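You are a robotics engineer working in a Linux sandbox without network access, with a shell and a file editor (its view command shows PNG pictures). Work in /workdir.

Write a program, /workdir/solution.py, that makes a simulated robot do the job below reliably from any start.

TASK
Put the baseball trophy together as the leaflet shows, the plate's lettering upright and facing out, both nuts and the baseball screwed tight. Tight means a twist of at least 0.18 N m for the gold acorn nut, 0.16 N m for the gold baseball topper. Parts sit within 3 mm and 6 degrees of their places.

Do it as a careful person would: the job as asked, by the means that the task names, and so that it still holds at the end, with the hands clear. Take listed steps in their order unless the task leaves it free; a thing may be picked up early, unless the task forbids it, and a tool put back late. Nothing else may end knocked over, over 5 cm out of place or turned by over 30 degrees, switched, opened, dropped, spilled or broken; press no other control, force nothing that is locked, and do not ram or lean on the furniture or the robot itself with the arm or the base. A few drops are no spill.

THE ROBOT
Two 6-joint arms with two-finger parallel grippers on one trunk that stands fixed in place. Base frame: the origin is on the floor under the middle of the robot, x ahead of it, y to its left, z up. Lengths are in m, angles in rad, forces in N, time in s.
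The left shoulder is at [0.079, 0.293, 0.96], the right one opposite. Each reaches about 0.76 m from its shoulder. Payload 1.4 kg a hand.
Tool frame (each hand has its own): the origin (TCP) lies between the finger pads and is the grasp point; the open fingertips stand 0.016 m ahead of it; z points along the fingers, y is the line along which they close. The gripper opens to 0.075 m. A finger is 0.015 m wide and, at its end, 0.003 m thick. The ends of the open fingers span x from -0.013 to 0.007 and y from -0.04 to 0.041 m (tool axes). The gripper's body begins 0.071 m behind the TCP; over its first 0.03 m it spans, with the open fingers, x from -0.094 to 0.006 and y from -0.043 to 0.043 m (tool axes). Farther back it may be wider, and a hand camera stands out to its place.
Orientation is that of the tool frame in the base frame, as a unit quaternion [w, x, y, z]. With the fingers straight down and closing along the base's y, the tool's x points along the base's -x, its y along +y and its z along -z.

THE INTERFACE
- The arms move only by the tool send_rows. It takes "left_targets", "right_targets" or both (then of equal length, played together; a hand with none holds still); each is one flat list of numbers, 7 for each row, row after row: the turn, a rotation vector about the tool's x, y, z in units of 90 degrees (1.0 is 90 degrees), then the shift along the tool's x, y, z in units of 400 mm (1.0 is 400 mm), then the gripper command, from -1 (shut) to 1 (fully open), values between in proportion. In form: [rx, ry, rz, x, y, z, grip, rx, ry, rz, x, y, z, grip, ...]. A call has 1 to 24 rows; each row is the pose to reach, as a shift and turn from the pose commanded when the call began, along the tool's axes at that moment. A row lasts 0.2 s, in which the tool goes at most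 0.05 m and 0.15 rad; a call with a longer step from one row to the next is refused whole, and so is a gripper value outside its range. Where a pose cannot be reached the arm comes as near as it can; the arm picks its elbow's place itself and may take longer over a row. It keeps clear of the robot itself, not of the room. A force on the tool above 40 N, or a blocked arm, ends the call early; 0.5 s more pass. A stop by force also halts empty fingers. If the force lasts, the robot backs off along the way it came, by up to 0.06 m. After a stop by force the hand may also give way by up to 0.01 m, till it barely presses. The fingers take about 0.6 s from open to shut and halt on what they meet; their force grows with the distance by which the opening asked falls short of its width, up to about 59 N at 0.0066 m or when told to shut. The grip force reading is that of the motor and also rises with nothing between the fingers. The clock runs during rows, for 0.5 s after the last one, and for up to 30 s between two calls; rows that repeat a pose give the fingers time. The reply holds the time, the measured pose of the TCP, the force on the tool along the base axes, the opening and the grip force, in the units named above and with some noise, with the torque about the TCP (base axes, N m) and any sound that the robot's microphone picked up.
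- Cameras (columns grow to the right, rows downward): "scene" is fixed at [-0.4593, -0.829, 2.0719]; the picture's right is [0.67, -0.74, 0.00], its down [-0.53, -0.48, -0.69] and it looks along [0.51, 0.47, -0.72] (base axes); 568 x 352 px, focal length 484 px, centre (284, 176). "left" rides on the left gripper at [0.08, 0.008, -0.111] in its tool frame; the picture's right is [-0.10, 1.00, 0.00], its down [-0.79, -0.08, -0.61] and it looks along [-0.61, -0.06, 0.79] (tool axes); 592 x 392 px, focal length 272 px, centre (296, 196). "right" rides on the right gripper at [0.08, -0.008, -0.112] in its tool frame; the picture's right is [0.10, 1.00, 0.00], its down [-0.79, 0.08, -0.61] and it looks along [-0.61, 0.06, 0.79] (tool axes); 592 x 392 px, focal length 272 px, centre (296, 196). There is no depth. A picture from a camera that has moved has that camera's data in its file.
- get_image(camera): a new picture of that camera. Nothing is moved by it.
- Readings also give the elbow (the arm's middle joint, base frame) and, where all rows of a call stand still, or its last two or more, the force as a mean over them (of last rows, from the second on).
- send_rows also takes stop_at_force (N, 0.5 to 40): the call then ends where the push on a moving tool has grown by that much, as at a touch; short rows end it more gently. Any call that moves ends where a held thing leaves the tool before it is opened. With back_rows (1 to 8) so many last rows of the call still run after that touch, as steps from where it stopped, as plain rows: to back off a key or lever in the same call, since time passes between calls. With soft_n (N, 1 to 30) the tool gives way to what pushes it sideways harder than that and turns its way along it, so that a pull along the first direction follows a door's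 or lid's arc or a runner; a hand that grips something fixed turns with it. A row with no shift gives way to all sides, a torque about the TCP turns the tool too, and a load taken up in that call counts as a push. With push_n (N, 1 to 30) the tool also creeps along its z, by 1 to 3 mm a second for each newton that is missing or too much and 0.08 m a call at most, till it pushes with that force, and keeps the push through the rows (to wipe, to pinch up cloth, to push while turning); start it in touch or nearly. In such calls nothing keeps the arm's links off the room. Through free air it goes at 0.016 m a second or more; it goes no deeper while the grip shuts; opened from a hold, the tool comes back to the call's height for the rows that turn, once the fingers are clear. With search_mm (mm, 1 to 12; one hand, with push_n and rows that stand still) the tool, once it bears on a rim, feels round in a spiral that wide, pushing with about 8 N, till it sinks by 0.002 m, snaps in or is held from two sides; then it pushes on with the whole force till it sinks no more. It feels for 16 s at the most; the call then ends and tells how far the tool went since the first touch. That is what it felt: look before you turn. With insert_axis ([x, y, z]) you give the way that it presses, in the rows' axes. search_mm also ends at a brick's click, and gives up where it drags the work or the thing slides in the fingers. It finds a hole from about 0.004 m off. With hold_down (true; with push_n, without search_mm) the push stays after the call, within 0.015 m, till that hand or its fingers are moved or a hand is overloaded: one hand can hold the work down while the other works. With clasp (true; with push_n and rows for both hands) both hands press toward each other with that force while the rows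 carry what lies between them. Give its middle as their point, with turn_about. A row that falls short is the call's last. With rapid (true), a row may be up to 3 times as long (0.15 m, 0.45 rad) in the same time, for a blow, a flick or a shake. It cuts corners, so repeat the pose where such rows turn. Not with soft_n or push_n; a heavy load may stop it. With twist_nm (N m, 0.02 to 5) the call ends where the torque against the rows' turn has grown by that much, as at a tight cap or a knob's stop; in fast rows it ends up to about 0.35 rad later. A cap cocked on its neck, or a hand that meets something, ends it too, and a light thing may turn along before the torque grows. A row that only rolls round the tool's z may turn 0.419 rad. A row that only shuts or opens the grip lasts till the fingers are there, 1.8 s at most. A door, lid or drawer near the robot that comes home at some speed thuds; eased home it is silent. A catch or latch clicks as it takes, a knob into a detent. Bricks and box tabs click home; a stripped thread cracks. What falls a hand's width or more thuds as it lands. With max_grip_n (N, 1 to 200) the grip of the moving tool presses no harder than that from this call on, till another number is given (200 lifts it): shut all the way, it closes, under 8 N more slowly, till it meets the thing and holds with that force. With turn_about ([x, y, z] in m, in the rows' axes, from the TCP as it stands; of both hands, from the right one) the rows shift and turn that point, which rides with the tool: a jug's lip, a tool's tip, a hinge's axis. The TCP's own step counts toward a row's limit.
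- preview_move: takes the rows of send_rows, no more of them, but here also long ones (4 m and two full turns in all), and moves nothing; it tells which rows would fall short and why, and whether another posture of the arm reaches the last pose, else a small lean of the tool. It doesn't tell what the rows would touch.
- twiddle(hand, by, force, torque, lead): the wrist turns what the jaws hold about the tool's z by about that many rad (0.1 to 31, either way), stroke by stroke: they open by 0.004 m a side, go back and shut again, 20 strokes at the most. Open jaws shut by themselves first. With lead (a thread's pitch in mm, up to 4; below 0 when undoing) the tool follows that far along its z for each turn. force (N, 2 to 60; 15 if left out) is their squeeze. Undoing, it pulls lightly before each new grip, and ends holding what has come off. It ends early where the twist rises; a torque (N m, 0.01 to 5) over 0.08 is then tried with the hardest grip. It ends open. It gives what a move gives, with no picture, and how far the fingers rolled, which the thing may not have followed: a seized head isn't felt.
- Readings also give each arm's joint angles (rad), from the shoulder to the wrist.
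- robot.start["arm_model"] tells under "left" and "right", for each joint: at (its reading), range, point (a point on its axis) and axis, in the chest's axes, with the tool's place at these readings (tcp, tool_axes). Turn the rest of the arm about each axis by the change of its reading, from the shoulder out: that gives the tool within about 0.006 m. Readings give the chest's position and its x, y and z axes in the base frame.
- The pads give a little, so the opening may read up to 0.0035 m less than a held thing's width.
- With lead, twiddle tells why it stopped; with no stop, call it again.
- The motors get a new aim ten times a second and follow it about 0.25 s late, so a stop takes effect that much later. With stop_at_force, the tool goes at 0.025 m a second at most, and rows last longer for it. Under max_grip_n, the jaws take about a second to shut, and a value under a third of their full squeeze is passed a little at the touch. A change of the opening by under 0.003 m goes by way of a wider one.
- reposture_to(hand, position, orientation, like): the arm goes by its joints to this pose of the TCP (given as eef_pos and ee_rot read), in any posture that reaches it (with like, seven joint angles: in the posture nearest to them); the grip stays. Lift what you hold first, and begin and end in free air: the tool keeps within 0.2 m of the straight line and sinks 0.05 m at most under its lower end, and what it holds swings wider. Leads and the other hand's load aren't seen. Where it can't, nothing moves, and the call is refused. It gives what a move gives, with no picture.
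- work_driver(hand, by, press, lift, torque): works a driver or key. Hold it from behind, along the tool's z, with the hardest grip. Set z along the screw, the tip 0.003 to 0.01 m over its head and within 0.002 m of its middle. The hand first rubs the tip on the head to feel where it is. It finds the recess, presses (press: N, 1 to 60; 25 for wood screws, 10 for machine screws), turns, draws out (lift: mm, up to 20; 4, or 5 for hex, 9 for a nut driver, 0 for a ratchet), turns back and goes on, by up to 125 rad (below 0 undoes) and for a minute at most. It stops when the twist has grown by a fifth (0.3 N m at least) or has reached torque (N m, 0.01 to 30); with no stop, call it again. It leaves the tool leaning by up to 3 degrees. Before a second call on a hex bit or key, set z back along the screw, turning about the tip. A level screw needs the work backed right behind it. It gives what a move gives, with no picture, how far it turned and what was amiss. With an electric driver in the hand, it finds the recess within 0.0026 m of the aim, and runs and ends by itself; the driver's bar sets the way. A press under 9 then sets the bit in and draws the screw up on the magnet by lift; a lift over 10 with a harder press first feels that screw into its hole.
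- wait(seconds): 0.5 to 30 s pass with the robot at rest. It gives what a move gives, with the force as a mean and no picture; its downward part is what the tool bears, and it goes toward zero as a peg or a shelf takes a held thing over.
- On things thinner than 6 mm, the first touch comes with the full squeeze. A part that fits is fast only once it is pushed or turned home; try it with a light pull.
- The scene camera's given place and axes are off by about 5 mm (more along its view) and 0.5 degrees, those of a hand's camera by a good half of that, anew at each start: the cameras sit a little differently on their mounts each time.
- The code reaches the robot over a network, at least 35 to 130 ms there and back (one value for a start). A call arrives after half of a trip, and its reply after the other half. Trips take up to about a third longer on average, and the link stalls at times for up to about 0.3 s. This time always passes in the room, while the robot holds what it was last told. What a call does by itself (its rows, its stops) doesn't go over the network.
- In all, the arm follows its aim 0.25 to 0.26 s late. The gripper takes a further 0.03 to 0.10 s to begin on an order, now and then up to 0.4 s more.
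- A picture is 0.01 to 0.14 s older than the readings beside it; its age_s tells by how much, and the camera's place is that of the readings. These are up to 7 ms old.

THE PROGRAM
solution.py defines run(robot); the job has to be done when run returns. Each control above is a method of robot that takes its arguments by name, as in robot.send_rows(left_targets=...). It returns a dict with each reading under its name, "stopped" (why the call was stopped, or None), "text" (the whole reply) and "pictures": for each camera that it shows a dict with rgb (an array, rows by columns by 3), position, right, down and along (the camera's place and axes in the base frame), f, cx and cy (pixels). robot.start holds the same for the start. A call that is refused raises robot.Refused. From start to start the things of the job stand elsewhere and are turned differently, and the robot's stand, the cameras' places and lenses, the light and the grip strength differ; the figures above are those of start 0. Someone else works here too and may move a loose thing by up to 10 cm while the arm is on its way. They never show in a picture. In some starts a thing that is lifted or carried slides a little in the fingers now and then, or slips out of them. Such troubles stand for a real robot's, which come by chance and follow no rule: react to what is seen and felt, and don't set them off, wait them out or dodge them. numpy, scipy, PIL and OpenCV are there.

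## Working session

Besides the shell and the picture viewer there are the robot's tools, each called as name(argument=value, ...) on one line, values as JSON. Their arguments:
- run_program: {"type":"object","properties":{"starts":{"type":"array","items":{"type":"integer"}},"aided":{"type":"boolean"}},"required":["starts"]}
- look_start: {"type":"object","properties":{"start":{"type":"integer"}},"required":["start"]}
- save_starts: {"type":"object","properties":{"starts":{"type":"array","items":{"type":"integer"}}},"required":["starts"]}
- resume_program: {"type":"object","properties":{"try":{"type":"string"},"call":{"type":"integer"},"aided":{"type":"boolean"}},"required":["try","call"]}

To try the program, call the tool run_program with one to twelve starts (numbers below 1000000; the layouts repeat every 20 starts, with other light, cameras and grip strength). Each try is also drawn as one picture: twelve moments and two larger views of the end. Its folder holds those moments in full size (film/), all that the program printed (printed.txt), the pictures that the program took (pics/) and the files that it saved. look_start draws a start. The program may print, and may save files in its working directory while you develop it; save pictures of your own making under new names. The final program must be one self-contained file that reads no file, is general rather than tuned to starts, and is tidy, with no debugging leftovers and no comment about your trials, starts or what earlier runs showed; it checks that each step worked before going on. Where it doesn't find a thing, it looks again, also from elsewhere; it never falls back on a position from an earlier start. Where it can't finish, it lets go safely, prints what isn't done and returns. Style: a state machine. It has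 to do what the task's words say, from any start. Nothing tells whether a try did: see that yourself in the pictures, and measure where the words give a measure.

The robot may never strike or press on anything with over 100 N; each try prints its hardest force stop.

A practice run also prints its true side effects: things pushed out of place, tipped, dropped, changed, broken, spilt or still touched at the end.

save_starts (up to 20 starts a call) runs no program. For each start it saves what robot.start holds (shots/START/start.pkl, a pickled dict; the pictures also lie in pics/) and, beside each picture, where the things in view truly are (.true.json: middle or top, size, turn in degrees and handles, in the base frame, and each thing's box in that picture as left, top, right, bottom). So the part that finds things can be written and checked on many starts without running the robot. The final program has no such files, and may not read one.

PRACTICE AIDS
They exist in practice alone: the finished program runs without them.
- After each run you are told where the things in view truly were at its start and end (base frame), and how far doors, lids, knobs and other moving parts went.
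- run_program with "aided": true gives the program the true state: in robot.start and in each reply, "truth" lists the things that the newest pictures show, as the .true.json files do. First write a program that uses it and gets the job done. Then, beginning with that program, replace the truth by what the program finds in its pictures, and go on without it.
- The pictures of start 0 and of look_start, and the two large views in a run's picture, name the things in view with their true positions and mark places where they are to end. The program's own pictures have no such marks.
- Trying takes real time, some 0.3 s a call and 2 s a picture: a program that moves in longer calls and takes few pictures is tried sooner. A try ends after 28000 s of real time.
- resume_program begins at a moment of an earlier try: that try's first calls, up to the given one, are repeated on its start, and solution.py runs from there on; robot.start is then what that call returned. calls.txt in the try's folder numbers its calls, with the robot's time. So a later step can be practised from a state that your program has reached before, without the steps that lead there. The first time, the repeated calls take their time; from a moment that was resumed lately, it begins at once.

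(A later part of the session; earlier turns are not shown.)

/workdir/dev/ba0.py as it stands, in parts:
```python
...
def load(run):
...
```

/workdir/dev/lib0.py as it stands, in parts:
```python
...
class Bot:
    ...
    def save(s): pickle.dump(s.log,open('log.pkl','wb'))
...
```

```bash
cd /workdir; cat dev/vis0.py; cat dev/shapes0.py
```

```text
import numpy as np, cv2
from kin import *
TABLE,GOLD,RED,STONE,DARK,WOOD,STEEL,HAND=range(8)
CHROMA=np.array([[0,0],[.42,-1.1],[1.7,.1],[.17,.10],[.17,.10],[.3,-.17],[.17,.1],[.17,.1]])
class Piece:
    def __init__(s,v,planes,colour,edges=True):
        s.v=v; s.planes=planes; s.colour=colour; s.edges=edges
        s.mid=(v.min(0)+v.max(0))/2; s.rad=np.linalg.norm(v-s.mid,axis=1).max()
def box(x,y,z0,z1,colour,at=(0,0),edges=True):
    lo=np.array([at[0]-x/2,at[1]-y/2,z0]); hi=np.array([at[0]+x/2,at[1]+y/2,z1])
    v=np.array([[a,b,c] for a in (lo[0],hi[0]) for b in (lo[1],hi[1]) for c in (z0,z1)])
    return Piece(v,np.vstack([np.c_[np.eye(3),-hi],np.c_[-np.eye(3),lo]]),colour,edges)
def lathe(profile,colour,at=(0,0),edges=True):
    a=np.arange(48)*np.pi/24; c,sn=np.cos(a),np.sin(a)
    v=np.vstack([np.c_[at[0]+r*c,at[1]+r*sn,np.full(48,z)] for r,z in profile])
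    pl=[[0,0,-1,profile[0][1]],[0,0,1,-profile[-1][1]]]
    for (r0,z0),(r1,z1) in zip(profile,profile[1:]):
        nr,nz=np.array([z1-z0,r0-r1])/np.hypot(z1-z0,r0-r1)
        pl+=[[nr*x,nr*y,nz,-nr*(r0+x*at[0]+y*at[1])-nz*z0] for x,y in zip(c[::3],sn[::3])]
    return Piece(v,np.array(pl),colour,edges)
class View:
    def __init__(s,pic):
        s.R=Rot.from_matrix(np.c_[pic['right'],pic['down'],pic['along']]).as_matrix(); s.p=np.array(pic['position'],float)
        s.f=pic['f']; s.c=np.array([pic['cx']-.5,pic['cy']-.5]); s.rgb=pic['rgb']; s.h,s.w=s.rgb.shape[:2]
        im=s.rgb.astype(np.float32); L=np.log(cv2.GaussianBlur(im,(0,0),0.8)+6)
        a,b=L[...,0]-L[...,1],L[...,2]-L[...,1]
        m=(a+b<-0.12)&(a<0.0)&(b>-0.45)&(L[...,1]>3.9)
        for _ in range(3):
            a0,b0=np.median(a[m]),np.median(b[m]); m=(np.hypot(a-a0,b-b0)<0.06)&(L[...,1]>3.9)
        s.level=np.exp(np.median(L[...,1][m])); s.wb=(a0,b0)
        s.im=(im/np.exp([a0,0,b0])).astype(np.float32); a=a-a0; b=b-b0; lum=np.exp(L[...,1])/s.level
        up=lambda x,lo,hi: np.clip((x-lo)/(hi-lo),0,1)
        red=up(a,.55,.8)*up(b,-.55,-.35); gold=up(-b,.25,.5)*(1-red)
        wood=up(a,.15,.25)*up(-b,0,.08)*(1-gold)*(1-red)
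        green=(1-up(.85*a+.5*b,.06,.13))*(1-gold)*up(lum,.15,.3)
        rest=np.clip(1-red-gold-wood-green,0,1); dark=up(-lum,-.6,-.4)
        s.maps=np.stack([green,gold,red,rest*up(lum,.25,.45),rest*dark,wood,rest,rest]).astype(np.float32)
    def px(s,X):
        Y=(X-s.p)@s.R; return s.f*Y[...,:2]/Y[...,2:]+s.c,Y[...,2]
    def rays(s,u): return np.c_[(u-s.c)/s.f,np.ones(len(u))]@s.R.T
def sample(im,u):
    u=u.astype(np.float32)
    return cv2.remap(im,u[...,0],u[...,1],cv2.INTER_LINEAR,borderMode=cv2.BORDER_REPLICATE)
class Thing:
    def __init__(s,name,pieces,p,R): s.name=name; s.pieces=pieces; s.p=np.array(p,float); s.R=R
def cast(view,things,u):
    D=view.rays(u); depth=np.full(len(u),np.inf); who=np.full(len(u),-1); col=np.full(len(u),TABLE); dd=(D*D).sum(1)
    for i,t in enumerate(things):
        o=(view.p-t.p)@t.R; d=D@t.R
        for j,pc in enumerate(t.pieces):
            w=pc.mid-o; k=np.flatnonzero(w@w-(d@w)**2/dd<pc.rad**2)
            if not len(k): continue
            den=d[k]@pc.planes[:,:3].T+1e-12; tt=-(pc.planes[:,:3]@o+pc.planes[:,3])/den
            tin=np.where(den<0,tt,-np.inf).max(1); tout=np.where(den>0,tt,np.inf).min(1)
            hit=(tin<tout)&(tin>0)&(tin<depth[k]); k=k[hit]
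            depth[k]=tin[hit]; who[k]=i*100+j; col[k]=pc.colour
    return depth,who,col
def outline(view,things,gap=3.0):
    out=[]
    for i,t in enumerate(things):
        for j,pc in enumerate(t.pieces):
            if not pc.edges: continue
            u,z=view.px(pc.v@t.R.T+t.p)
            if z.min()<0.03 or (u.max(0)<0).any() or (u.min(0)>[view.w,view.h]).any(): continue
            a=cv2.convexHull(u.astype(np.float32),returnPoints=False)[:,0]; b=np.roll(a,-1)
            e=u[b]-u[a]; ln=np.linalg.norm(e,axis=1)+1e-9; cum=np.r_[0,np.cumsum(ln)]
            sp=min(gap,cum[-1]/24); at=np.arange(sp/2,cum[-1],sp); k=np.searchsorted(cum,at)-1; w=(at-cum[k])/ln[k]
            n=np.c_[e[k,1],-e[k,0]]/ln[k,None]; a,b=a[k],b[k]; uu=u[a]+w[:,None]*e[k]
            w=w*z[a]/(w*z[a]+(1-w)*z[b])
            out.append(np.c_[np.full(len(k),i),np.full(len(k),j),np.full(len(k),pc.colour),a,b,w,uu,n,z[a]+w*(z[b]-z[a]),pc.v[a]+w[:,None]*(pc.v[b]-pc.v[a])])
    o=np.vstack(out); o=o[(o[:,6:8]>3).all(1)&(o[:,6:8]<[view.w-4,view.h-4]).all(1)]
    u,n,z,cin=o[:,6:8],o[:,8:10],o[:,10],o[:,2].astype(int)
    tn=np.c_[-n[:,1],n[:,0]]
    depth,who,col=[x.reshape(5,-1) for x in cast(view,things,np.vstack([u-.7*n,u-2*n+tn,u+1*n,u+2.5*n+tn,u+2.5*n-tn]))]
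    ok=(who[0]==o[:,0]*100+o[:,1])&(col[1]==cin)&(col[2]!=cin)&(col[2]==col[3])&(col[3]==col[4])&(depth[3]>z-0.01)&(col[2]!=HAND)
    ok&=~((cin==STEEL)&(col[2]==STONE))
    o=o[ok]
    return dict(t=o[:,0].astype(int),j=o[:,1].astype(int),cin=cin[ok],cout=col[2][ok],a=o[:,3].astype(int),b=o[:,4].astype(int),w=o[:,5],u=o[:,6:8],n=o[:,8:10],X=o[:,11:14])
def pick(o,m): return {k:v[m] for k,v in o.items()}
def lookup(view,cls,u):
    x=np.clip(np.rint(u[...,0]).astype(int),0,view.w-1); y=np.clip(np.rint(u[...,1]).astype(int),0,view.h-1)
    return view.maps[cls,y,x]
def best_shift(view,o,reach,step=2):
    g=np.arange(-reach,reach+1,step); S=np.stack(np.meshgrid(g,g),-1).reshape(-1,1,2)
    o=pick(o,np.linspace(0,len(o['u'])-1,min(150,len(o['u']))).astype(int))
    sc=(lookup(view,o['cin'],o['u']-2*o['n']+S)*lookup(view,o['cout'],o['u']+2.5*o['n']+S)).mean(1)
    k=sc.argmax(); return S[k,0],sc[k]
UNIT=np.exp(np.c_[CHROMA[:,0],np.zeros(8),CHROMA[:,1]]); UNIT/=np.linalg.norm(UNIT,axis=1)[:,None]
MODE=['chroma']
def measure(view,o,reach,shift=0):
    s=np.arange(-reach-3,reach+3.01,.5); u,n=o['u']+shift,o['n']; tn=np.c_[-n[:,1],n[:,0]]
    U=u[:,None]+s[None,:,None]*n[:,None]
    P=sum(sample(view.im,U+k*tn[:,None]) for k in (-1,0,1))/3
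    pin=lookup(view,o['cin'][:,None],U); pout=lookup(view,o['cout'][:,None],U)
    fit=np.maximum(pin[:,:-12],pin[:,2:-10])*np.maximum(pout[:,12:],pout[:,10:-2])
    ci,co=UNIT[o['cin']],UNIT[o['cout']]
    w=ci-(ci*co).sum(1)[:,None]*co; w[o['cin']==DARK]=-1; w[o['cout']==DARK]=1
    w/=np.linalg.norm(w,axis=1)[:,None]+1e-9
    ker=np.array([.3,.7,1,.7,0,-.7,-1,-.7,-.3]); ker/=ker[:4].sum()
    G=np.einsum('nsck,k->nsc',np.lib.stride_tricks.sliding_window_view(P,9,axis=1),ker)[:,2:-2]
    g=np.einsum('nsc,nc->ns',G,w)
    idx=np.arange(len(u))
    k=(g*(fit+.05))[:,1:-1].argmax(1)+1
    if MODE[0]=='local':
        w2=P[idx,k+2]-P[idx,k+10]; w2/=np.linalg.norm(w2,axis=1)[:,None]+1e-9
        w2=w2+w; w2/=np.linalg.norm(w2,axis=1)[:,None]+1e-9
        g=np.einsum('nsc,nc->ns',G,w2)
    for _ in range(2): k=np.clip(k+(g[idx,k+1]>g[idx,k]).astype(int)-(g[idx,k-1]>g[idx,k]),1,g.shape[1]-2)
    l,c,r=g[idx,k-1],g[idx,k],g[idx,k+1]
    d=s[6+k]+.25*(r-l)/np.maximum(2*c-l-r,1e-6)
    ok=(c>=l)&(c>=r)&(fit[idx,k]>.4)&(c>3)
    m=dict(o); m['m']=u+d[:,None]*n; m['g']=c
    return pick(m,ok)
from vis0 import *
P0=dict(bx=190,by=85,bz=24,hx=82,hy=16,hz=35,hc=-30,rx=62,ry=10,rr=3,rz=151,
 r0=21,rz1=8,r2=17.5,rz2=11,r3=17,rz3=16, cr=15,cz=85, sx=170,sy=52,sz=12,
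 n0=13.3,nz1=15,n2=10,nz2=20,n3=10,nz3=24,nz4=40, t0=18,tz1=8,t2=7,tz2=24,tr=27,tc=60, lx=420,ly0=-96,lz0=1,ly1=96,lz1=264,kx=90,ky=44,kz=13,px=70,py=3,pz=44)
def shapes(P):
    p={k:v/1000 for k,v in P.items()}; g=type('o',(),p)
    rod=[(g.rr,g.bz),(g.rr,g.rz-.001),(g.rr-.001,g.rz)]
    return {'marble trophy base':[box(g.bx,g.by,0,g.bz,STONE),box(g.hx,g.hy,g.bz,g.hz,DARK,(0,g.hc)),lathe(rod,STEEL,(g.rx,g.ry)),lathe(rod,STEEL,(-g.rx,g.ry))],
     'gold foot ring':[lathe([(g.r0,0),(g.r0,g.rz1),(g.r2,g.rz2)],GOLD),lathe([(g.r2,g.rz2),(g.r3,g.rz3)],GOLD)],
     'red column':[lathe([(g.cr,0),(g.cr,g.cz)],RED)],
     'marble top slab':[box(g.sx,g.sy,0,g.sz,STONE)],
     'gold acorn nut':[lathe([(g.n0,0),(g.n0,g.nz1),(g.n2,g.nz2)],GOLD),lathe([(g.n2,g.nz2),(g.n3,g.nz3),(0.0005,g.nz4)],GOLD)],
     'gold baseball topper':[lathe([(g.t0,0),(g.t0,g.tz1),(g.t2,g.tz2)],GOLD),lathe([(g.t2,g.tz2),(g.t2,.036)],GOLD,edges=False),lathe([(g.tr*np.sin(a),g.tc-g.tr*np.cos(a)) for a in np.linspace(.2,np.pi-.1,15)],GOLD)],
     'leaflet':[hull([(sx*g.lx/2,y+d*.8,z-d*.6) for sx in (-1,1) for y,z in ((g.ly0,g.lz0),(g.ly1,g.lz1)) for d in (0,.001)],STONE,True)],
     'slotted block':[box(g.kx,g.ky,0,g.kz,WOOD),box(g.px,g.py,g.kz,g.pz,GOLD,edges=False)]}
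from scipy.spatial import ConvexHull
def hull(v,colour,edges=False):
    v=np.array(v,float); return Piece(v,np.unique(np.round(ConvexHull(v).equations,7),axis=0),colour,edges)
def hand_pieces(gap,m=0.003):
    out=[box(.1+m,.086+2*m,-.11,-.062+m,HAND,(-.044,0),False)]
    for s in (-1,1):
        a=[(x+sx*m,s*(gap/2+y+sy*m),z+sz*m) for x,y,z,sx,sy,sz in [(.007,0,.015,1,-1,1),(.007,.003,.015,1,1,1),(-.005,0,.015,-1,-1,1),(.007,.006,-.014,1,1,0),(-.032,0,-.014,-1,-1,1),(.007,0,-.014,1,-1,0)]]
        b=[(x+sx*m,s*(gap/2+y+sy*m),z+sz*m) for x,y,z,sx,sy,sz in [(.007,.006,-.014,1,1,1),(-.032,0,-.014,-1,-1,1),(.007,0,-.014,1,-1,0),(.007,.024,-.053,1,1,1),(.007,.024,-.072,1,1,-1),(.007,0,-.072,1,-1,-1),(-.085,0,-.072,-1,-1,0),(-.085,.024,-.072,-1,1,0)]]
        out+=[hull(a,HAND),hull(b,HAND)]
    return out
```

```bash
cd /workdir; cat dev/ba0.py; cat tmp/t7.py; cat tmp/mv.py; cat solution.py; cat shots/0/*.true.json | head -c 5000; ls shots/0 shots/0/pics
```

```text
import sys; sys.path.insert(0,'/workdir/dev')
from shapes0 import *
import pickle, vis0
from PIL import Image
np.set_printoptions(linewidth=200,suppress=True,precision=2)
def load(run):
    L=pickle.load(open(run+'/log.pkl','rb')); V=[]
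    st=L[0][3]; truth={}
    for n,a,c,r in L:
        if n!='get_image': last=r
        for t in r.get('truth',[]): truth.setdefault((t['name'],tuple(t['centre'])),t)
        if n=='get_image' and a['camera']!='scene':
            h=a['camera']; v=View(r['pictures'][h]); v.hand=h; v.rd=last; v.R0,v.p0=v.R.copy(),v.p.copy()
            Rt=q2R(last[h+'_ee_rot']); pt=np.array(last[h+'_eef_pos'])
            v.Rm=v.R.T@Rt; v.pm=v.R.T@(pt-v.p); v.hp=hand_pieces(last[h+'_finger_gap']); v.cmd=c[h]; V.append(v)
    return st,V,list(truth.values())
def mk(truth,P):
    S=shapes(P); T=[]
    if not any(t['name']=='leaflet' for t in truth):
        B=[t for t in truth if 'base' in t['name']][0]['centre']; truth=truth+[dict(name='leaflet',centre=[B[0]+.277,B[1]-.028],yaw=-94.5,guess=1)]
    for t in truth:
        if t['name'] in S: x=Thing(t['name'],S[t['name']],[t['centre'][0],t['centre'][1],.72],Rz(np.radians(t['yaw']))); x.p0=x.p.copy(); x.guess='guess' in t; x.yaw0=x.yaw=np.radians(t['yaw']); T.append(x)
    return T
def scene(v,T): return T+[Thing('hand',v.hp,v.p+v.R@v.pm,v.R@v.Rm)]
def jac(v,Xw,n):
    Y=(Xw-v.p)@v.R; z=Y[:,2]
    g=np.c_[n*(v.f/z)[:,None],-(n*Y[:,:2]).sum(1)*v.f/z**2]@v.R.T   # d r / d Xw
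    return g,np.c_[-g,-np.cross(Xw-v.p,g)]
def world(T,o):
    R=np.array([t.R for t in T])[o['t']]; p=np.array([t.p for t in T])[o['t']]
    return np.einsum('nij,nj->ni',R,o['X'])+p
def fitcam(v,T,o,sig):
    for it in range(6):
        X=world(T,o); r=((v.px(X)[0]-o['m'])*o['n']).sum(1); g,Jc=jac(v,X,o['n'])
        w=1/(1+(r/(sig*(4 if it<2 else 1)))**2)
        Pi=np.diag([1/.01**2]*3+[1/.1**2]*3); x=np.r_[v.p-v.p0,R2rv(v.R@v.R0.T)]
        d=-np.linalg.solve(Jc.T*w@Jc/4+Pi,Jc.T@(w*r)/4+Pi@x); v.p=v.p+d[:3]; v.R=rv2R(d[3:])@v.R
    return r
def init(v,T):
    o=outline(v,scene(v,T)); best=(-1,)
    for roll in np.arange(-.09,.091,.03):
        o2=dict(o); Q=Rz(roll)[:2,:2]; o2['u']=(o['u']-v.c)@Q.T+v.c
        sh,sc=best_shift(v,o2,36,3)
        if sc>best[0]: best=(sc,sh,o2)
    o['m']=best[2]['u']+best[1]; fitcam(v,T,o,10)
    for rep in range(2):
        o=outline(v,scene(v,T)); sh=np.zeros_like(o['u'])
        for i in np.unique(o['t']):
            m=o['t']==i
            if m.sum()>10: sh[m]=best_shift(v,pick(o,m),10,1)[0]
        fitcam(v,T,measure(v,o,4,sh),2)
    for reach in (5,3,2): v.o=measure(v,outline(v,scene(v,T)),reach); r=fitcam(v,T,v.o,1)
    return best[0],len(r),np.median(abs(r))
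def draw(v,T,sc=2,o=None):
    im=cv2.resize(v.rgb,None,fx=sc,fy=sc,interpolation=cv2.INTER_CUBIC)
    for u in outline(v,scene(v,T))['u']: im[int((u[1]+.5)*sc),int((u[0]+.5)*sc)]=(0,255,255)
    for u in (o or v.o)['m']: im[int((u[1]+.5)*sc),int((u[0]+.5)*sc)]=(255,0,255)
    return im[::-1,::-1]
def bundle(sets,P,free,iters=6,sig=.5):
    for it in range(iters):
        S0=shapes(P); dS={}
        for k in free: Q=dict(P); Q[k]+=.05; dS[k]=shapes(Q)
        nf=len(free); Hs=np.eye(nf)/3**2; bs=np.array([(P[k]-P0[k])/3**2 for k in free]); keep=[]; allr=[]
        for V,T in sets:
            for t in T: t.pieces=S0[t.name]
            N=nf+3*len(T)+6*len(V); H=np.zeros((N,N)); b=np.zeros(N)
            for i,t in enumerate(T):
                k=nf+3*i; w=np.array([1/.0003**2]*2+[1/.005**2])/(1e4 if t.guess else 1); H[k:k+3,k:k+3]+=np.diag(w); b[k:k+3]+=w*np.r_[(t.p-t.p0)[:2],t.yaw-t.yaw0]
            for iv,v in enumerate(V):
                o=v.o=measure(v,outline(v,scene(v,T)),3 if it<2 else 2); X=world(T,o); r=((v.px(X)[0]-o['m'])*o['n']).sum(1); g,Jc=jac(v,X,o['n'])
                Jm=np.zeros((len(r),N)); k=nf+3*len(T)+6*iv; Jm[:,k:k+6]=Jc
                for i,t in enumerate(T):
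                    m=np.flatnonzero(o['t']==i); Jm[m,nf+3*i]=g[m,0]; Jm[m,nf+3*i+1]=g[m,1]
                    if 'marble' in t.name or 'block' in t.name or t.name=='leaflet': Jm[m,nf+3*i+2]=np.cross(X[m]-t.p,g[m])[:,2]
                    for j in np.unique(o['j'][m]):
                        mm=m[o['j'][m]==j]
                        for f,key in enumerate(free):
                            dv=(dS[key][t.name][j].v-t.pieces[j].v)/.05
                            if np.any(dv): Jm[mm,f]=(((1-o['w'][mm,None])*dv[o['a'][mm]]+o['w'][mm,None]*dv[o['b'][mm]])@t.R.T*g[mm]).sum(1)
                w=1/(1+(r/(sig*(3 if it<2 else 1)))**2); H+=Jm.T*w@Jm; b+=Jm.T@(w*r); v.r=r; allr.append(np.c_[r,o['cin'],o['cout']])
                Pi=np.array([1/.01**2]*3+[1/.1**2]*3); H[k:k+6,k:k+6]+=np.diag(Pi); b[k:k+6]+=Pi*np.r_[v.p-v.p0,R2rv(v.R@v.R0.T)]
                v.H=Jc.T*w@Jc+np.diag(Pi)
            Hi=np.linalg.inv(H[nf:,nf:]); Hs+=H[:nf,:nf]-H[:nf,nf:]@Hi@H[nf:,:nf]; bs=bs+b[:nf]-H[:nf,nf:]@Hi@b[nf:]; keep.append((Hi,H,b))
        ds=-np.linalg.solve(Hs,bs)
        for f,key in enumerate(free): P[key]+=ds[f]
        for (V,T),(Hi,H,b) in zip(sets,keep):
            d=-Hi@(b[nf:]+H[nf:,:nf]@ds)
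            for i,t in enumerate(T): t.p[:2]+=d[3*i:3*i+2]; t.yaw+=d[3*i+2]; t.R=Rz(t.yaw)
            for iv,v in enumerate(V): k=3*len(T)+6*iv; v.p=v.p+d[k:k+3]; v.R=rv2R(d[k+3:k+6])@v.R
        A=np.vstack(allr)
    print('res',{c:(int((A[:,1]==c).sum()),round(float(np.median(A[A[:,1]==c,0])),2),round(float(np.median(abs(A[A[:,1]==c,0]))),2)) for c in np.unique(A[:,1]).astype(int).tolist()})
    print({k:round(float(P[k]),2) for k in free})

def find_leaflet(V,T):
    t=[t for t in T if t.name=='leaflet'][0]
    for reach in (25,15,8,4):
        H=np.eye(3)*1e2; b=np.zeros(3)
        for v in V:
            o=outline(v,scene(v,T)); o=pick(o,(o['t']==T.index(t))&(o['X'][:,2]<.1))
            if len(o['t'])<10: continue
            o=measure(v,o,reach); X=world(T,o); r=((v.px(X)[0]-o['m'])*o['n']).sum(1); g,_=jac(v,X,o['n'])
            Jm=np.c_[g[:,:2],np.cross(X-t.p,g)[:,2]]; w=1/(1+(r/(reach/2))**2); H+=Jm.T*w@Jm; b+=Jm.T@(w*r)
        d=-np.linalg.solve(H,b)*t.guess; t.p[:2]+=d[:2]; t.yaw+=d[2]; t.R=Rz(t.yaw)
    print('leaflet',t.p-t.p0,np.degrees(t.yaw))
if __name__=='__main__':
    P=dict(P0); P.update({'bx':189,'by': 83.71, 'bz': 21.87, 'hx': 81.46, 'hy': 14.9, 'hz': 32.32, 'hc': -30.07, 'rx': 62.25, 'ry': 10.03, 'rr': 2.82, 'rz': 149.59, 'r0': 20.39, 'rz1': 7.87, 'r2': 17.54, 'rz2': 10.79, 'r3': 16.77, 'rz3': 14.39, 'cr': 14.05, 'cz': 83.68, 'sx': 169.05, 'sy': 51.01, 'sz': 10.98, 'n0': 12.8, 'nz1': 16.27, 'n2': 8.7, 'nz2': 20.58, 'nz4': 39.31, 't0': 19.04, 'tz1': 9.36, 't2': 6.24, 'tz2': 23.3, 'tr': 26.39, 'tc': 58.98, 'kx': 88.99, 'ky': 43.37, 'kz': 11.85})
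    sets=[]; sts=[]
    for run in ['005_start16']+['008_start%d'%s for s in (2,3,6,10,14)]:
        st,V,truth=load('runs/'+run); T=mk(truth,P); T0=[t for t in T if t.name!='leaflet']; W=[]
        for v in V:
            try: sc,n,md=init(v,T0)
            except Exception as e: continue
            if sc>.35 and n>150 and md<.6: v.maps=v.maps.astype(np.float16); W.append(v)
        print(run,len(V),len(W)); sets.append((W,T0)); sts.append(st)
    free=[k for k in P if k not in('px','py','pz','n3','nz3','lx','ly0','lz0','ly1','lz1','rr')]
    bundle(sets,P,free,7)
    pickle.dump([(st,[dict(hand=v.hand,R=v.R,p=v.p,R0=v.R0,p0=v.p0,rd={k:x for k,x in v.rd.items() if k!='pictures'},cmd=v.cmd,H=v.H,md=np.median(abs(v.r)),n=len(v.r)) for v in V]) for st,(V,T) in zip(sts,sets)],open('tmp/poses.pkl','wb'))
    for V,T in sets:
        A=np.vstack([np.c_[v.r,v.o['cin']] for v in V]); print({c:(round(float(np.median(A[A[:,1]==c,0])),2),round(float(np.median(abs(A[A[:,1]==c,0]))),2)) for c in np.unique(A[:,1]).astype(int).tolist()})
exec(open('tmp/t6.py').read().split("    for model in")[0]+"""    for v in W:
        Rt=v['R']@mR.T; pt=v['p']-Rt@mp; p0,R0=k.fk(v['q']); v['e']=np.r_[1000*(pt-p0),np.degrees(R2rv(Rt@R0.T))]; v['pt']=p0
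    G=sorted(W,key=lambda v:-v['n'])[:9]
    if st is D[2][0] or (st is D[5][0] and h=='right'):
        print(h)
        for v in sorted(G,key=lambda v:v['q'][0]): print(v['n'],v['pt'],v['q'],v['e'],v['tau'][1:5])
    print(h,'mean',np.mean([v['e'] for v in G],0),'std',np.std([v['e'] for v in G],0))
""")
import sys, glob
from PIL import Image, ImageDraw
# usage: mv.py out cols scale crop(x0,y0,x1,y1|-) files...
out,cols,sc,crop=sys.argv[1],int(sys.argv[2]),float(sys.argv[3]),sys.argv[4]
fs=sys.argv[5:]
ims=[]
for f in fs:
    im=Image.open(f).convert('RGB')
    if crop!='-': im=im.crop(tuple(int(x) for x in crop.split(',')))
    if 'left' in f.split('/')[-1] or 'right' in f.split('/')[-1]: im=im.rotate(180)
    im=im.resize((int(im.width*sc),int(im.height*sc)),Image.BICUBIC)
    ImageDraw.Draw(im).text((3,3),f.split('/')[-1],fill=(255,255,0))
    ims.append(im)
w=max(i.width for i in ims);h=max(i.height for i in ims)
M=Image.new('RGB',(w*cols,h*((len(ims)+cols-1)//cols)))
for i,im in enumerate(ims): M.paste(im,((i%cols)*w,(i//cols)*h))
M.save(out)
import sys; sys.path.insert(0,'/workdir/dev')
from lib0 import *
def run(robot):
    b=Bot(robot); rng=np.random.default_rng(1)
    try:
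        b.move('left',[0.25,0.45,0.95],ori(0.6,0.1)); b.move('right',[0.25,-0.45,0.95],ori(-0.6,0.1))
        r=b.call('get_image',camera='scene')
        B=[np.array(t['centre']) for t in r['truth']+robot.start['truth'] if 'base' in t['name']]
        B=B[0] if B else np.array([0.55,-0.1,0.8])
        for h,sg in (('right',-1),('left',1)):
            for g in (-1,0,1):
                b.move(h,b.cmd[h][0],g=g,hold=3); b.pic(h)
            n=0
            while n<20:
                p=B+[rng.uniform(-0.25,0.0),sg*rng.uniform(-0.03,0.3),0]; p[2]=rng.uniform(0.91,0.97)
                az=np.arctan2(p[1]-0.3*sg,p[0]-0.06)
                aim=np.arctan2(B[1]+sg*0.1-p[1],B[0]+0.08-p[0])
                R=ori(az,rng.uniform(-0.2,0.35),aim-az+rng.uniform(-0.7,0.7))
                q,ok=b.kin[h].ik(p,R,b.q(h))
                if not ok or b.kin[h].margin(q)<0.08 or np.hypot(p[0]-.06,p[1]-.3*sg)<0.27: continue
                if b.move(h,p,R,hold=1) is None: continue
                b.pic(h); n+=1
                if n%4==0:
                    b.move(h,p,rv2R(rng.normal(size=3)*0.06)@R); b.move(h,p,R,hold=1); b.pic(h)
            b.move(h,[0.25,0.45*sg,0.95],ori(0.6*sg,0.1))
    finally: b.save()
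shots/0:
pics
start.pkl

shots/0/pics:
000_left.json
000_left.png
000_left.true.json
000_right.json
000_right.png
000_right.true.json
000_scene.json
000_scene.png
000_scene.true.jsoncat: 'shots/0/*.true.json': No such file or directory
```

View /workdir/start0/pics/000_scene.png

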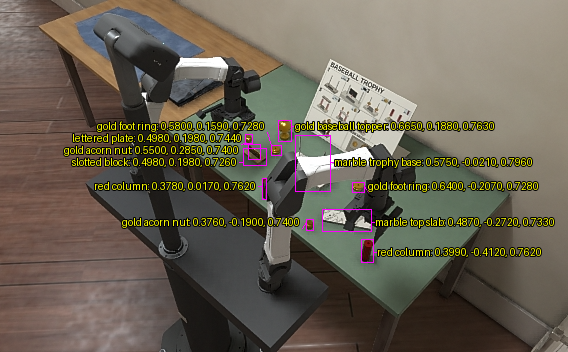

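```bash
cd /workdir; cat shots/0/pics/000_scene.true.json | head -c 1500; echo; python3 -c "
import json,glob,pickle
import numpy as np
ab={'marble trophy base':'B','gold foot ring':'R','red column':'C','marble top slab':'S','gold acorn nut':'N','gold baseball topper':'T','lettered plate':'P','leaflet':'L'}
for s in range(20):
    d={}
    for f in glob.glob(f'shots/{s}/pics/*.true.json'):
        j=json.load(open(f))
        j=j if isinstance(j,list) else j.get('things',j)
        for t in j: d[(t['name'],tuple(t['centre']))]=t
    out=[]
    for (n,c),t in sorted(d.items()):
        if n in ab: out.append('%s(%.2f,%.2f%s)'%(ab[n],c[0],c[1],',%d'%t['yaw'] if ab[n] in 'SP' else ''))
    print(s,' '.join(out))
"; ls runs/005_start16 runs/005_start16/pics | head -30
```

```text
{"time_s": 0.0, "things": [{"name": "lettered plate", "centre": [0.498, 0.198, 0.744], "size": [0.07, 0.003, 0.04], "yaw": -96.0, "tilt": 0, "foot_top_z": [0.724, 0.764], "box": [248, 144, 260, 159]}, {"name": "gold foot ring", "centre": [0.58, 0.159, 0.728], "size": [0.042, 0.042, 0.016], "yaw": 45.0, "tilt": 0, "foot_top_z": [0.72, 0.736], "box": [271, 145, 281, 155]}, {"name": "red column", "centre": [0.378, 0.017, 0.762], "size": [0.03, 0.03, 0.085], "yaw": 5.0, "tilt": 0, "foot_top_z": [0.72, 0.805], "box": [262, 178, 266, 199]}, {"name": "gold foot ring", "centre": [0.64, -0.207, 0.728], "size": [0.042, 0.042, 0.016], "yaw": 26.0, "tilt": 0, "foot_top_z": [0.72, 0.736], "box": [352, 182, 364, 192]}, {"name": "red column", "centre": [0.399, -0.412, 0.762], "size": [0.03, 0.03, 0.085], "yaw": 90.0, "tilt": 0, "foot_top_z": [0.72, 0.805], "box": [361, 239, 373, 262]}, {"name": "marble top slab", "centre": [0.487, -0.272, 0.733], "size": [0.17, 0.052, 0.026], "yaw": -62.0, "tilt": 0, "foot_top_z":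 [0.72, 0.746], "box": [322, 209, 371, 231]}, {"name": "gold acorn nut", "centre": [0.55, 0.285, 0.74], "size": [0.027, 0.027, 0.04], "yaw": -123.0, "tilt": 0, "foot_top_z": [0.72, 0.76], "box": [245, 134, 252, 143]}, {"name": "gold acorn nut", "centre": [0.376, -0.19, 0.74], "size": [0.027, 0.027, 0.04], "yaw": -166.0, "tilt": 0, "foot_top_z": [0.72, 0.76], "box": [306, 219, 313, 230]}, {"name": "gold baseball topper", "centre": [0.665, 0.188, 0.763], "size": [0.054, 0.054, 0.087]
0 N(0.38,-0.19) N(0.55,0.28) T(0.67,0.19) R(0.58,0.16) R(0.64,-0.21) P(0.50,0.20,-96) S(0.49,-0.27,-62) B(0.57,-0.02) C(0.38,0.02) C(0.40,-0.41)
1 N(0.51,0.30) N(0.67,-0.27) T(0.46,0.11) R(0.46,-0.22) R(0.64,0.14) P(0.56,0.19,-100) S(0.48,-0.41,175) B(0.61,-0.06) C(0.56,-0.29) C(0.77,0.20)
2 N(0.38,-0.15) N(0.41,0.30) T(0.42,0.42) R(0.54,-0.18) R(0.55,0.20) P(0.40,0.18,-93) S(0.48,-0.31,-47) B(0.50,-0.02) C(0.41,-0.41) C(0.61,0.15)
3 N(0.38,-0.20) N(0.60,0.23) T(0.45,0.24) R(0.49,-0.26) R(0.63,0.11) P(0.47,0.11,-85) S(0.53,-0.47,86) B(0.57,-0.09) C(0.43,-0.01) C(0.44,-0.31)
4 N(0.47,0.07) N(0.61,-0.24) T(0.65,0.28) R(0.51,-0.28) R(0.62,0.12) P(0.44,0.20,-109) S(0.43,-0.44,28) B(0.54,-0.06) C(0.43,-0.17) C(0.51,0.39)
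5 N(0.55,-0.32) N(0.57,0.05) T(0.49,0.24) R(0.43,-0.23) R(0.63,0.10) L(0.78,-0.12) P(0.44,0.12,-113) S(0.34,-0.32,98) B(0.50,-0.09) C(0.39,0.03) C(0.43,-0.42)
6 N(0.47,-0.54) N(0.54,0.16) T(0.59,0.07) R(0.40,-0.38) R(0.44,-0.02) L(0.74,-0.21) P(0.38,0.04,-105) S(0.30,-0.48,-106) B(0.47,-0.20) C(0.36,-0.12) C(0.64,-0.52)
7 N(0.45,0.22) N(0.63,-0.35) T(0.41,-0.03) R(0.49,-0.22) R(0.69,0.11) P(0.46,0.09,-83) S(0.43,-0.36,63) B(0.57,-0.09) C(0.41,-0.14) C(0.64,0.06)
8 N(0.41,0.16) N(0.45,-0.48) T(0.41,-0.05) R(0.60,0.09) R(0.62,-0.30) P(0.52,0.17,-99) S(0.43,-0.33,64) C(0.52,-0.42) C(0.70,0.08)
9 N(0.58,-0.32) N(0.58,0.38) T(0.45,0.08) R(0.48,-0.18) R(0.52,0.11) P(0.47,0.21,-125) S(0.49,-0.42,-80) B(0.57,-0.02) C(0.39,-0.12) C(0.67,0.20)
10 N(0.38,0.08) N(0.61,-0.32) T(0.45,0.41) R(0.53,0.18) R(0.56,-0.20) P(0.39,0.22,-68) S(0.38,-0.24,-69) B(0.50,-0.02) C(0.44,0.11) C(0.56,-0.28)
11 N(0.37,-0.23) N(0.44,0.14) T(0.49,0.20) R(0.43,-0.28) R(0.59,-0.05) L(0.81,-0.24) P(0.44,-0.04,-85) S(0.42,-0.47,-166) B(0.54,-0.20) C(0.64,0.05) C(0.68,-0.55)
12 N(0.36,-0.32) N(0.57,0.22) T(0.37,-0.09) R(0.46,-0.33) R(0.46,0.02) P(0.59,0.04,-54) S(0.39,-0.59,-8) C(0.43,-0.47) C(0.65,0.09)
13 N(0.51,0.07) N(0.64,-0.32) T(0.49,0.31) R(0.55,0.13) R(0.56,-0.29) P(0.43,0.02,-124) S(0.49,-0.36,-58) B(0.57,-0.09) C(0.36,-0.26) C(0.74,0.12)
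14 N(0.57,-0.46) N(0.58,0.02) T(0.44,0.28) R(0.47,0.03) R(0.49,-0.34) P(0.38,-0.01,-125) S(0.39,-0.44,-86) B(0.50,-0.16) C(0.55,-0.40) C(0.58,0.14)
15 N(0.45,-0.58) N(0.52,0.26) T(0.32,-0.02) R(0.40,-0.28) R(0.54,0.00) P(0.42,0.00,-62) S(0.36,-0.43,109) B(0.50,-0.16) C(0.36,0.09) C(0.50,-0.53)
16 N(0.30,-0.30) N(0.55,0.05) T(0.50,0.23) R(0.38,0.06) R(0.46,-0.35) L(0.71,-0.18) P(0.29,-0.04,-67) S(0.41,-0.51,-95) B(0.43,-0.16) C(0.33,-0.39) C(0.50,-0.03)
17 N(0.49,0.05) N(0.71,-0.66) T(0.41,-0.18) R(0.53,-0.40) R(0.56,-0.02) P(0.45,-0.05,-63) S(0.42,-0.48,51) C(0.52,0.11) C(0.61,-0.46)
18 N(0.49,0.18) N(0.60,-0.47) T(0.51,0.29) R(0.51,-0.30) R(0.61,0.02) P(0.42,0.11,-104) S(0.40,-0.40,-61) C(0.56,-0.35) C(0.73,0.16)
19 N(0.46,-0.45) N(0.62,0.08) T(0.56,0.17) R(0.46,-0.29) R(0.53,0.09) P(0.43,0.04,-111) S(0.57,-0.43,-42) B(0.54,-0.13) C(0.37,-0.11) C(0.64,-0.38)
runs/005_start16:
calls.txt
film
film.png
log.pkl
pics
printed.txt
solution.py

runs/005_start16/pics:
000_left.json
000_left.png
000_right.json
000_right.png
000_scene.json
000_scene.png
003_right.json
003_right.png
005_right.json
005_right.png
008_right.json
008_right.png
010_right.json
010_right.png
013_right.json
013_right.png
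015_right.json
015_right.png
018_right.json
018_right.png
```

```bash
cd /workdir; python3 tmp/mv.py tmp/a.png 2 1 - runs/005_start16/pics/003_right.png runs/005_start16/pics/013_right.png runs/005_start16/pics/018_right.png runs/005_start16/pics/010_right.png; cat tmp/t6.py; python3 -c "
import pickle
st=pickle.load(open('shots/0/start.pkl','rb'))
print(st.keys()); print(st['arm_model']['right']); print(st['text'][:3000])
"
```

```text
import sys; sys.path.insert(0,'dev')
from kin import *
import pickle
from scipy.optimize import least_squares
np.set_printoptions(linewidth=220,suppress=True,precision=2)
D=pickle.load(open('tmp/poses.pkl','rb'))
def grav(k,q):
    R=np.eye(3); t=np.zeros(3); A=[];P=[]
    for i in range(6):
        A.append(R@k.ax[i]); P.append(R@k.pt[i]+t); Ri=rv2R(k.ax[i]*(q[i]-k.at[i])); t=t+R@(k.pt[i]-Ri@k.pt[i]); R=R@Ri
    tcp=R@k.tcp+t; Rt=R@k.R0
    C=[(1,(P[1]+P[2])/2,1.47),(2,(P[2]+P[3])/2,.98),(3,P[4],.47),(4,P[5],.4),(5,tcp+Rt@[-.04,0,-.09],.6)]
    return np.array([sum(m*9.81*np.cross(c-P[j],[0,0,-1])@A[j] for l,c,m in C if l>=j) for j in range(6)])
for st,V in D:
  for h in ('right','left'):
    k=Kin(st,h); W=[v for v in V if v['hand']==h]
    if len(W)<10: continue
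    for v in W:
        rd=v['rd']; q=np.array(rd[h+'_joint angles'])[J]; Rt=q2R(rd[h+'_ee_rot']); pt=np.array(rd[h+'_eef_pos'])
        v['mR']=Rt.T@v['R0']; v['mp']=Rt.T@(v['p0']-pt); v['q0']=q
    mR=Rot.from_matrix([v['mR'] for v in W]).mean().as_matrix(); mp=np.mean([v['mp'] for v in W],0)
    for v in W:
        Rt=v['R0']@mR.T; v['q']=k.ik(v['p0']-Rt@mp,Rt,v['q0'])[0]; v['tau']=grav(k,v['q']); v['lag']=k.ik(*v['cmd'],v['q'])[0]-v['q']
        v['L']=np.linalg.cholesky(np.linalg.inv(np.linalg.inv(v['H'])*1.0+np.diag([.0001**2]*3+[.0002**2]*3))).T
    for model in ('off','off+g','off+g+lag','off+g+scale','off+g+geo'):
        def res(x,raw=False):
            out=[]
            for v in W:
                dq=x[:6]-np.array([3.2,.8,.3,.3,1,.8])*1e-3*np.tanh(v['lag']/.003)
                if '+g' in model: dq+=x[12:18]*v['tau']
                if 'lag' in model: dq+=x[18:24]*np.tanh(v['lag']/.003)
                if 'sgn' in model: dq+=x[18:24]*np.tanh(v['tau']/.05)
                if 'scale' in model: dq+=x[18:24]*(v['q']-k.at)
                p,R=k.fk(v['q']+dq); pc=p+R@(mp+x[6:9]); Rc=R@rv2R(x[9:12])@mR
                if 'geo' in model: Q=rv2R(x[21:24]); pc=Q@(pc-k.pt[0])+k.pt[0]+x[18:21]; Rc=Q@Rc
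                e=np.r_[pc-v['p'],R2rv(Rc@v['R'].T)]; out.append(e if raw else v['L']@e)
            return np.array(out) if raw else np.r_[np.concatenate(out),x/np.r_[[.05]*6,[.004]*3,[.02]*3,[.01]*6,[.01]*6]]
        s=least_squares(res,np.zeros(24),loss='soft_l1',x_scale=.01); e=res(s.x,True)
        print(h,len(W),'%-12s cost %6.1f'%(model,s.cost),'med',1000*np.median(abs(e[:,:3]),0),np.degrees(np.median(abs(e[:,3:]),0)),'| q',np.degrees(s.x[:6]),'m',1000*s.x[6:9],np.degrees(s.x[9:12]),'g',1000*s.x[12:18] if model=='off+g' else '',1000*s.x[18:] if len(model)>5 else '') if model in('off',) else print('      %-12s cost %6.1f'%(model,s.cost),1000*(s.x[12:18] if model=='off+g' else s.x[18:]))
dict_keys(['stopped', 'text', 'time_s', 'left_eef_pos', 'left_ee_rot', 'left_force', 'left_moment', 'left_finger_gap', 'left_gripper_force', 'left_joint angles', 'left_elbow', 'right_eef_pos', 'right_ee_rot', 'right_force', 'right_moment', 'right_finger_gap', 'right_gripper_force', 'right_joint angles', 'right_elbow', 'chest position', 'chest axes', 'pictures', 'arm_model'])
{'at': [-0.50318, 0.09634, 0.0, 1.60291, 1.43414, 1.57935, -0.49969], 'range': [[-2.58309, 3.01942], [-1.53589, 2.05949], [0.0, 0.0], [0.03491, 3.05433], [-1.53589, 1.53589], [0.03491, 3.10669], [-2.05949, 2.05949]], 'point': [[0.06, -0.3, -0.0409], [0.0775, -0.3096, 0.0], [0.0775, -0.3096, 0.0], [0.0998, -0.3219, 0.2628], [0.3194, -0.4428, 0.2909], [0.3545, -0.4621, 0.2173], [0.32, -0.4435, 0.1816]], 'axis': [[0.0, 0.0, 1.0], [0.4823, 0.876, 0.0], [0.0, 0.0, 0.0], [0.4823, 0.876, 0.0], [0.4823, 0.876, 0.0], [-0.876, 0.4823, -0.0083], [0.0032, -0.0115, -0.9999]], 'slides': [False, False, False, False, False, False, False], 'tcp': [0.2764, -0.4448, 0.0505], 'tool_axes': [[-1.0, 0.0036, -0.0032], [0.0037, 0.9999,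 -0.0115], [0.0032, -0.0115, -0.9999]]}
time_s: 0.0
left_eef_pos: [0.3497, 0.1857, 0.9456]
left_ee_rot: [0.005, 0.002, 1.0, 0.002]
left_force: [0.5, 0.0, 0.0]
left_moment: [0.03, -0.01, -0.02]
left_finger_gap: 0.0748
left_gripper_force: 0.0
left_joint angles: [0.333, 0.305, 0.0, 1.606, 1.22, 1.578, 0.33]
left_elbow: [0.1534, 0.2662, 1.2115]
right_eef_pos: [0.2763, -0.4448, 1.0106]
right_ee_rot: [0.002, 0.002, 1.0, -0.006]
right_force: [0.9, 0.6, -0.6]
right_moment: [-0.04, 0.0, 0.02]
right_finger_gap: 0.0748
right_gripper_force: 0.1
right_joint angles: [-0.503, 0.096, 0.0, 1.602, 1.435, 1.58, -0.499]
right_elbow: [0.0988, -0.3253, 1.2219]
chest position: [0.0001, 0.0, 0.9599]
chest axes: [[1.0, -0.0002, 0.0], [0.0002, 1.0, 0.0], [0.0, 0.0, 1.0]]
```

View /workdir/tmp/a.png

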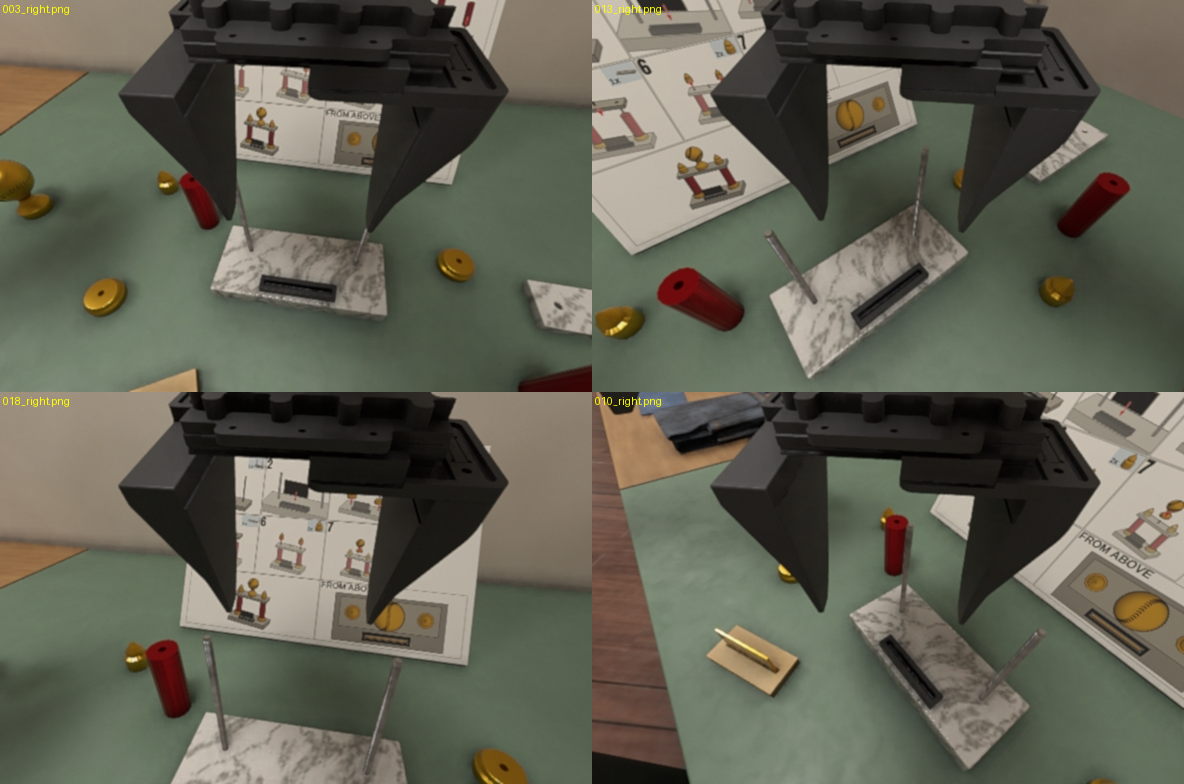

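```bash
cd /workdir; df -h . | tail -1; du -sh runs; python3 - <<'E'
import pickle,numpy as np
from PIL import Image
L=pickle.load(open('runs/008_start2/log.pkl','rb'))
for i,(n,a,c,r) in enumerate(L[:12]):
    print(i,n,{k:(v if not isinstance(v,list) or len(v)<8 else '...') for k,v in a.items()})
r=L[5][3]; print(r['text'][:1500]); p=r['pictures']['right']; print({k:v for k,v in p.items() if k!='rgb'})
print({k:v for k,v in L[4][3].items() if k not in('text','pictures','truth')})
print(np.abs(np.array(Image.open('runs/008_start2/pics/005_right.png')).astype(int)-p['rgb']).max())
E
head -12 runs/008_start2/calls.txt | cut -c1-200; ls runs/008_start2/pics | head -12
python3 tmp/mv.py tmp/a.png 1 4 190,150,410,240 runs/008_start2/pics/005_right.png runs/008_start2/pics/007_right.png runs/008_start2/pics/009_right.png
```

```text
/dev/vda        252G  1.8G   80G   3% /
388M	runs
0 start {}
1 send_rows {'left_targets': '...'}
2 send_rows {'right_targets': '...'}
3 get_image {'camera': 'scene'}
4 send_rows {'right_targets': '...'}
5 get_image {'camera': 'right'}
6 send_rows {'right_targets': '...'}
7 get_image {'camera': 'right'}
8 send_rows {'right_targets': '...'}
9 get_image {'camera': 'right'}
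10 send_rows {'right_targets': '...'}
11 get_image {'camera': 'right'}
taken
{'position': array([ 0.1716, -0.4078,  1.0547]), 'right': array([ 0.475 ,  0.8798, -0.0171]), 'down': array([ 0.6499, -0.3376,  0.681 ]), 'along': array([ 0.5933, -0.3346, -0.7322]), 'f': 271.9, 'cx': 296.0, 'cy': 196.0, 'age_s': 0.037}
{'stopped': None, 'time_s': 5.5, 'left_eef_pos': [0.2511, 0.451, 0.9499], 'left_ee_rot': [0.043, -0.295, 0.954, 0.017], 'left_force': [1.3, 1.1, -0.2], 'left_mean force': [1.99, 0.7, 0.53], 'left_moment': [0.01, 0.07, 0.03], 'left_finger_gap': 0.0749, 'left_gripper_force': 0.0, 'left_joint angles': [-0.656, -0.019, 0.0, 1.953, 1.117, 1.573, -0.058], 'left_elbow': [0.0719, 0.308, 1.2246], 'right_eef_pos': [0.2503, -0.4508, 0.9503], 'right_ee_rot': [0.042, 0.291, 0.956, -0.018], 'right_force': [2.0, -1.0, 1.3], 'right_mean force': [2.47, -0.81, 0.73], 'right_moment': [-0.02, 0.05, 0.0], 'right_finger_gap': 0.0, 'right_gripper_force': 37.1, 'right_joint angles': [-0.656, -0.023, 0.0, 1.955, 1.119, 1.573, -0.066], 'right_elbow': [0.0702, -0.3112, 1.2246], "right joints allow a turn about the tool's z of": [2.269, -2.094], 'chest position': [-0.0, -0.0, 0.9598], 'chest axes': [[1.0, 0.0, 0.0], [0.0, 1.0, 0.0], [0.0, 0.0, 1.0]]}
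0
1 1.8 s send_rows
2 3.6 s send_rows
3 3.7 s get_image
4 5.5 s send_rows
5 5.6 s get_image
6 7.2 s send_rows
7 7.3 s get_image
8 8.9 s send_rows
9 9.0 s get_image
10 12.8 s send_rows
11 12.9 s get_image
12 14.8 s send_rows
000_left.json
000_left.png
000_right.json
000_right.png
000_scene.json
000_scene.png
003_scene.json
003_scene.png
005_right.json
005_right.png
007_right.json
007_right.pngTraceback (most recent call last):
  File "/workdir/tmp/mv.py", line 8, in <module>
    im=Image.open(f).convert('RGB')
       ~~~~~~~~~~^^^
    fp = builtins.open(filename, "rb")
FileNotFoundError: [Errno 2] No such file or directory: 'runs/008_start2/pics/009_right.png'
```

```bash
cd /workdir; ls runs/008_start2/pics | tr '\n' ' ' | head -c 900; echo; python3 - <<'E'
import pickle,numpy as np
from PIL import Image
L=pickle.load(open('runs/008_start2/log.pkl','rb'))
ims=[Image.fromarray(L[i][3]['pictures']['right']['rgb']).crop((190,140,410,230)).rotate(180).resize((1100,450),Image.BICUBIC) for i in (5,9)]
M=Image.new('RGB',(1100,900)); [M.paste(im,(0,450*i)) for i,im in enumerate(ims)]; M.save('tmp/a.png')
E
```

```text
000_left.json 000_left.png 000_right.json 000_right.png 000_scene.json 000_scene.png 003_scene.json 003_scene.png 005_right.json 005_right.png 007_right.json 007_right.png 010_right.json 010_right.png 012_right.json 012_right.png 015_right.json 015_right.png 017_right.json 017_right.png 019_right.json 019_right.png 023_right.json 023_right.png 025_right.json 025_right.png 028_right.json 028_right.png 030_right.json 030_right.png 032_right.json 032_right.png 035_right.json 035_right.png 037_right.json 037_right.png 040_right.json 040_right.png 042_right.json 042_right.png 045_right.json 045_right.png 048_right.json 048_right.png 051_right.json 051_right.png 053_right.json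 053_right.png 056_right.json 056_right.png 058_right.json 058_right.png 061_right.json 061_right.png 064_right.json 064_right.png 067_right.json 067_right.png 069_right.json 069_right.png 072_right.json 072_right.png 075
```

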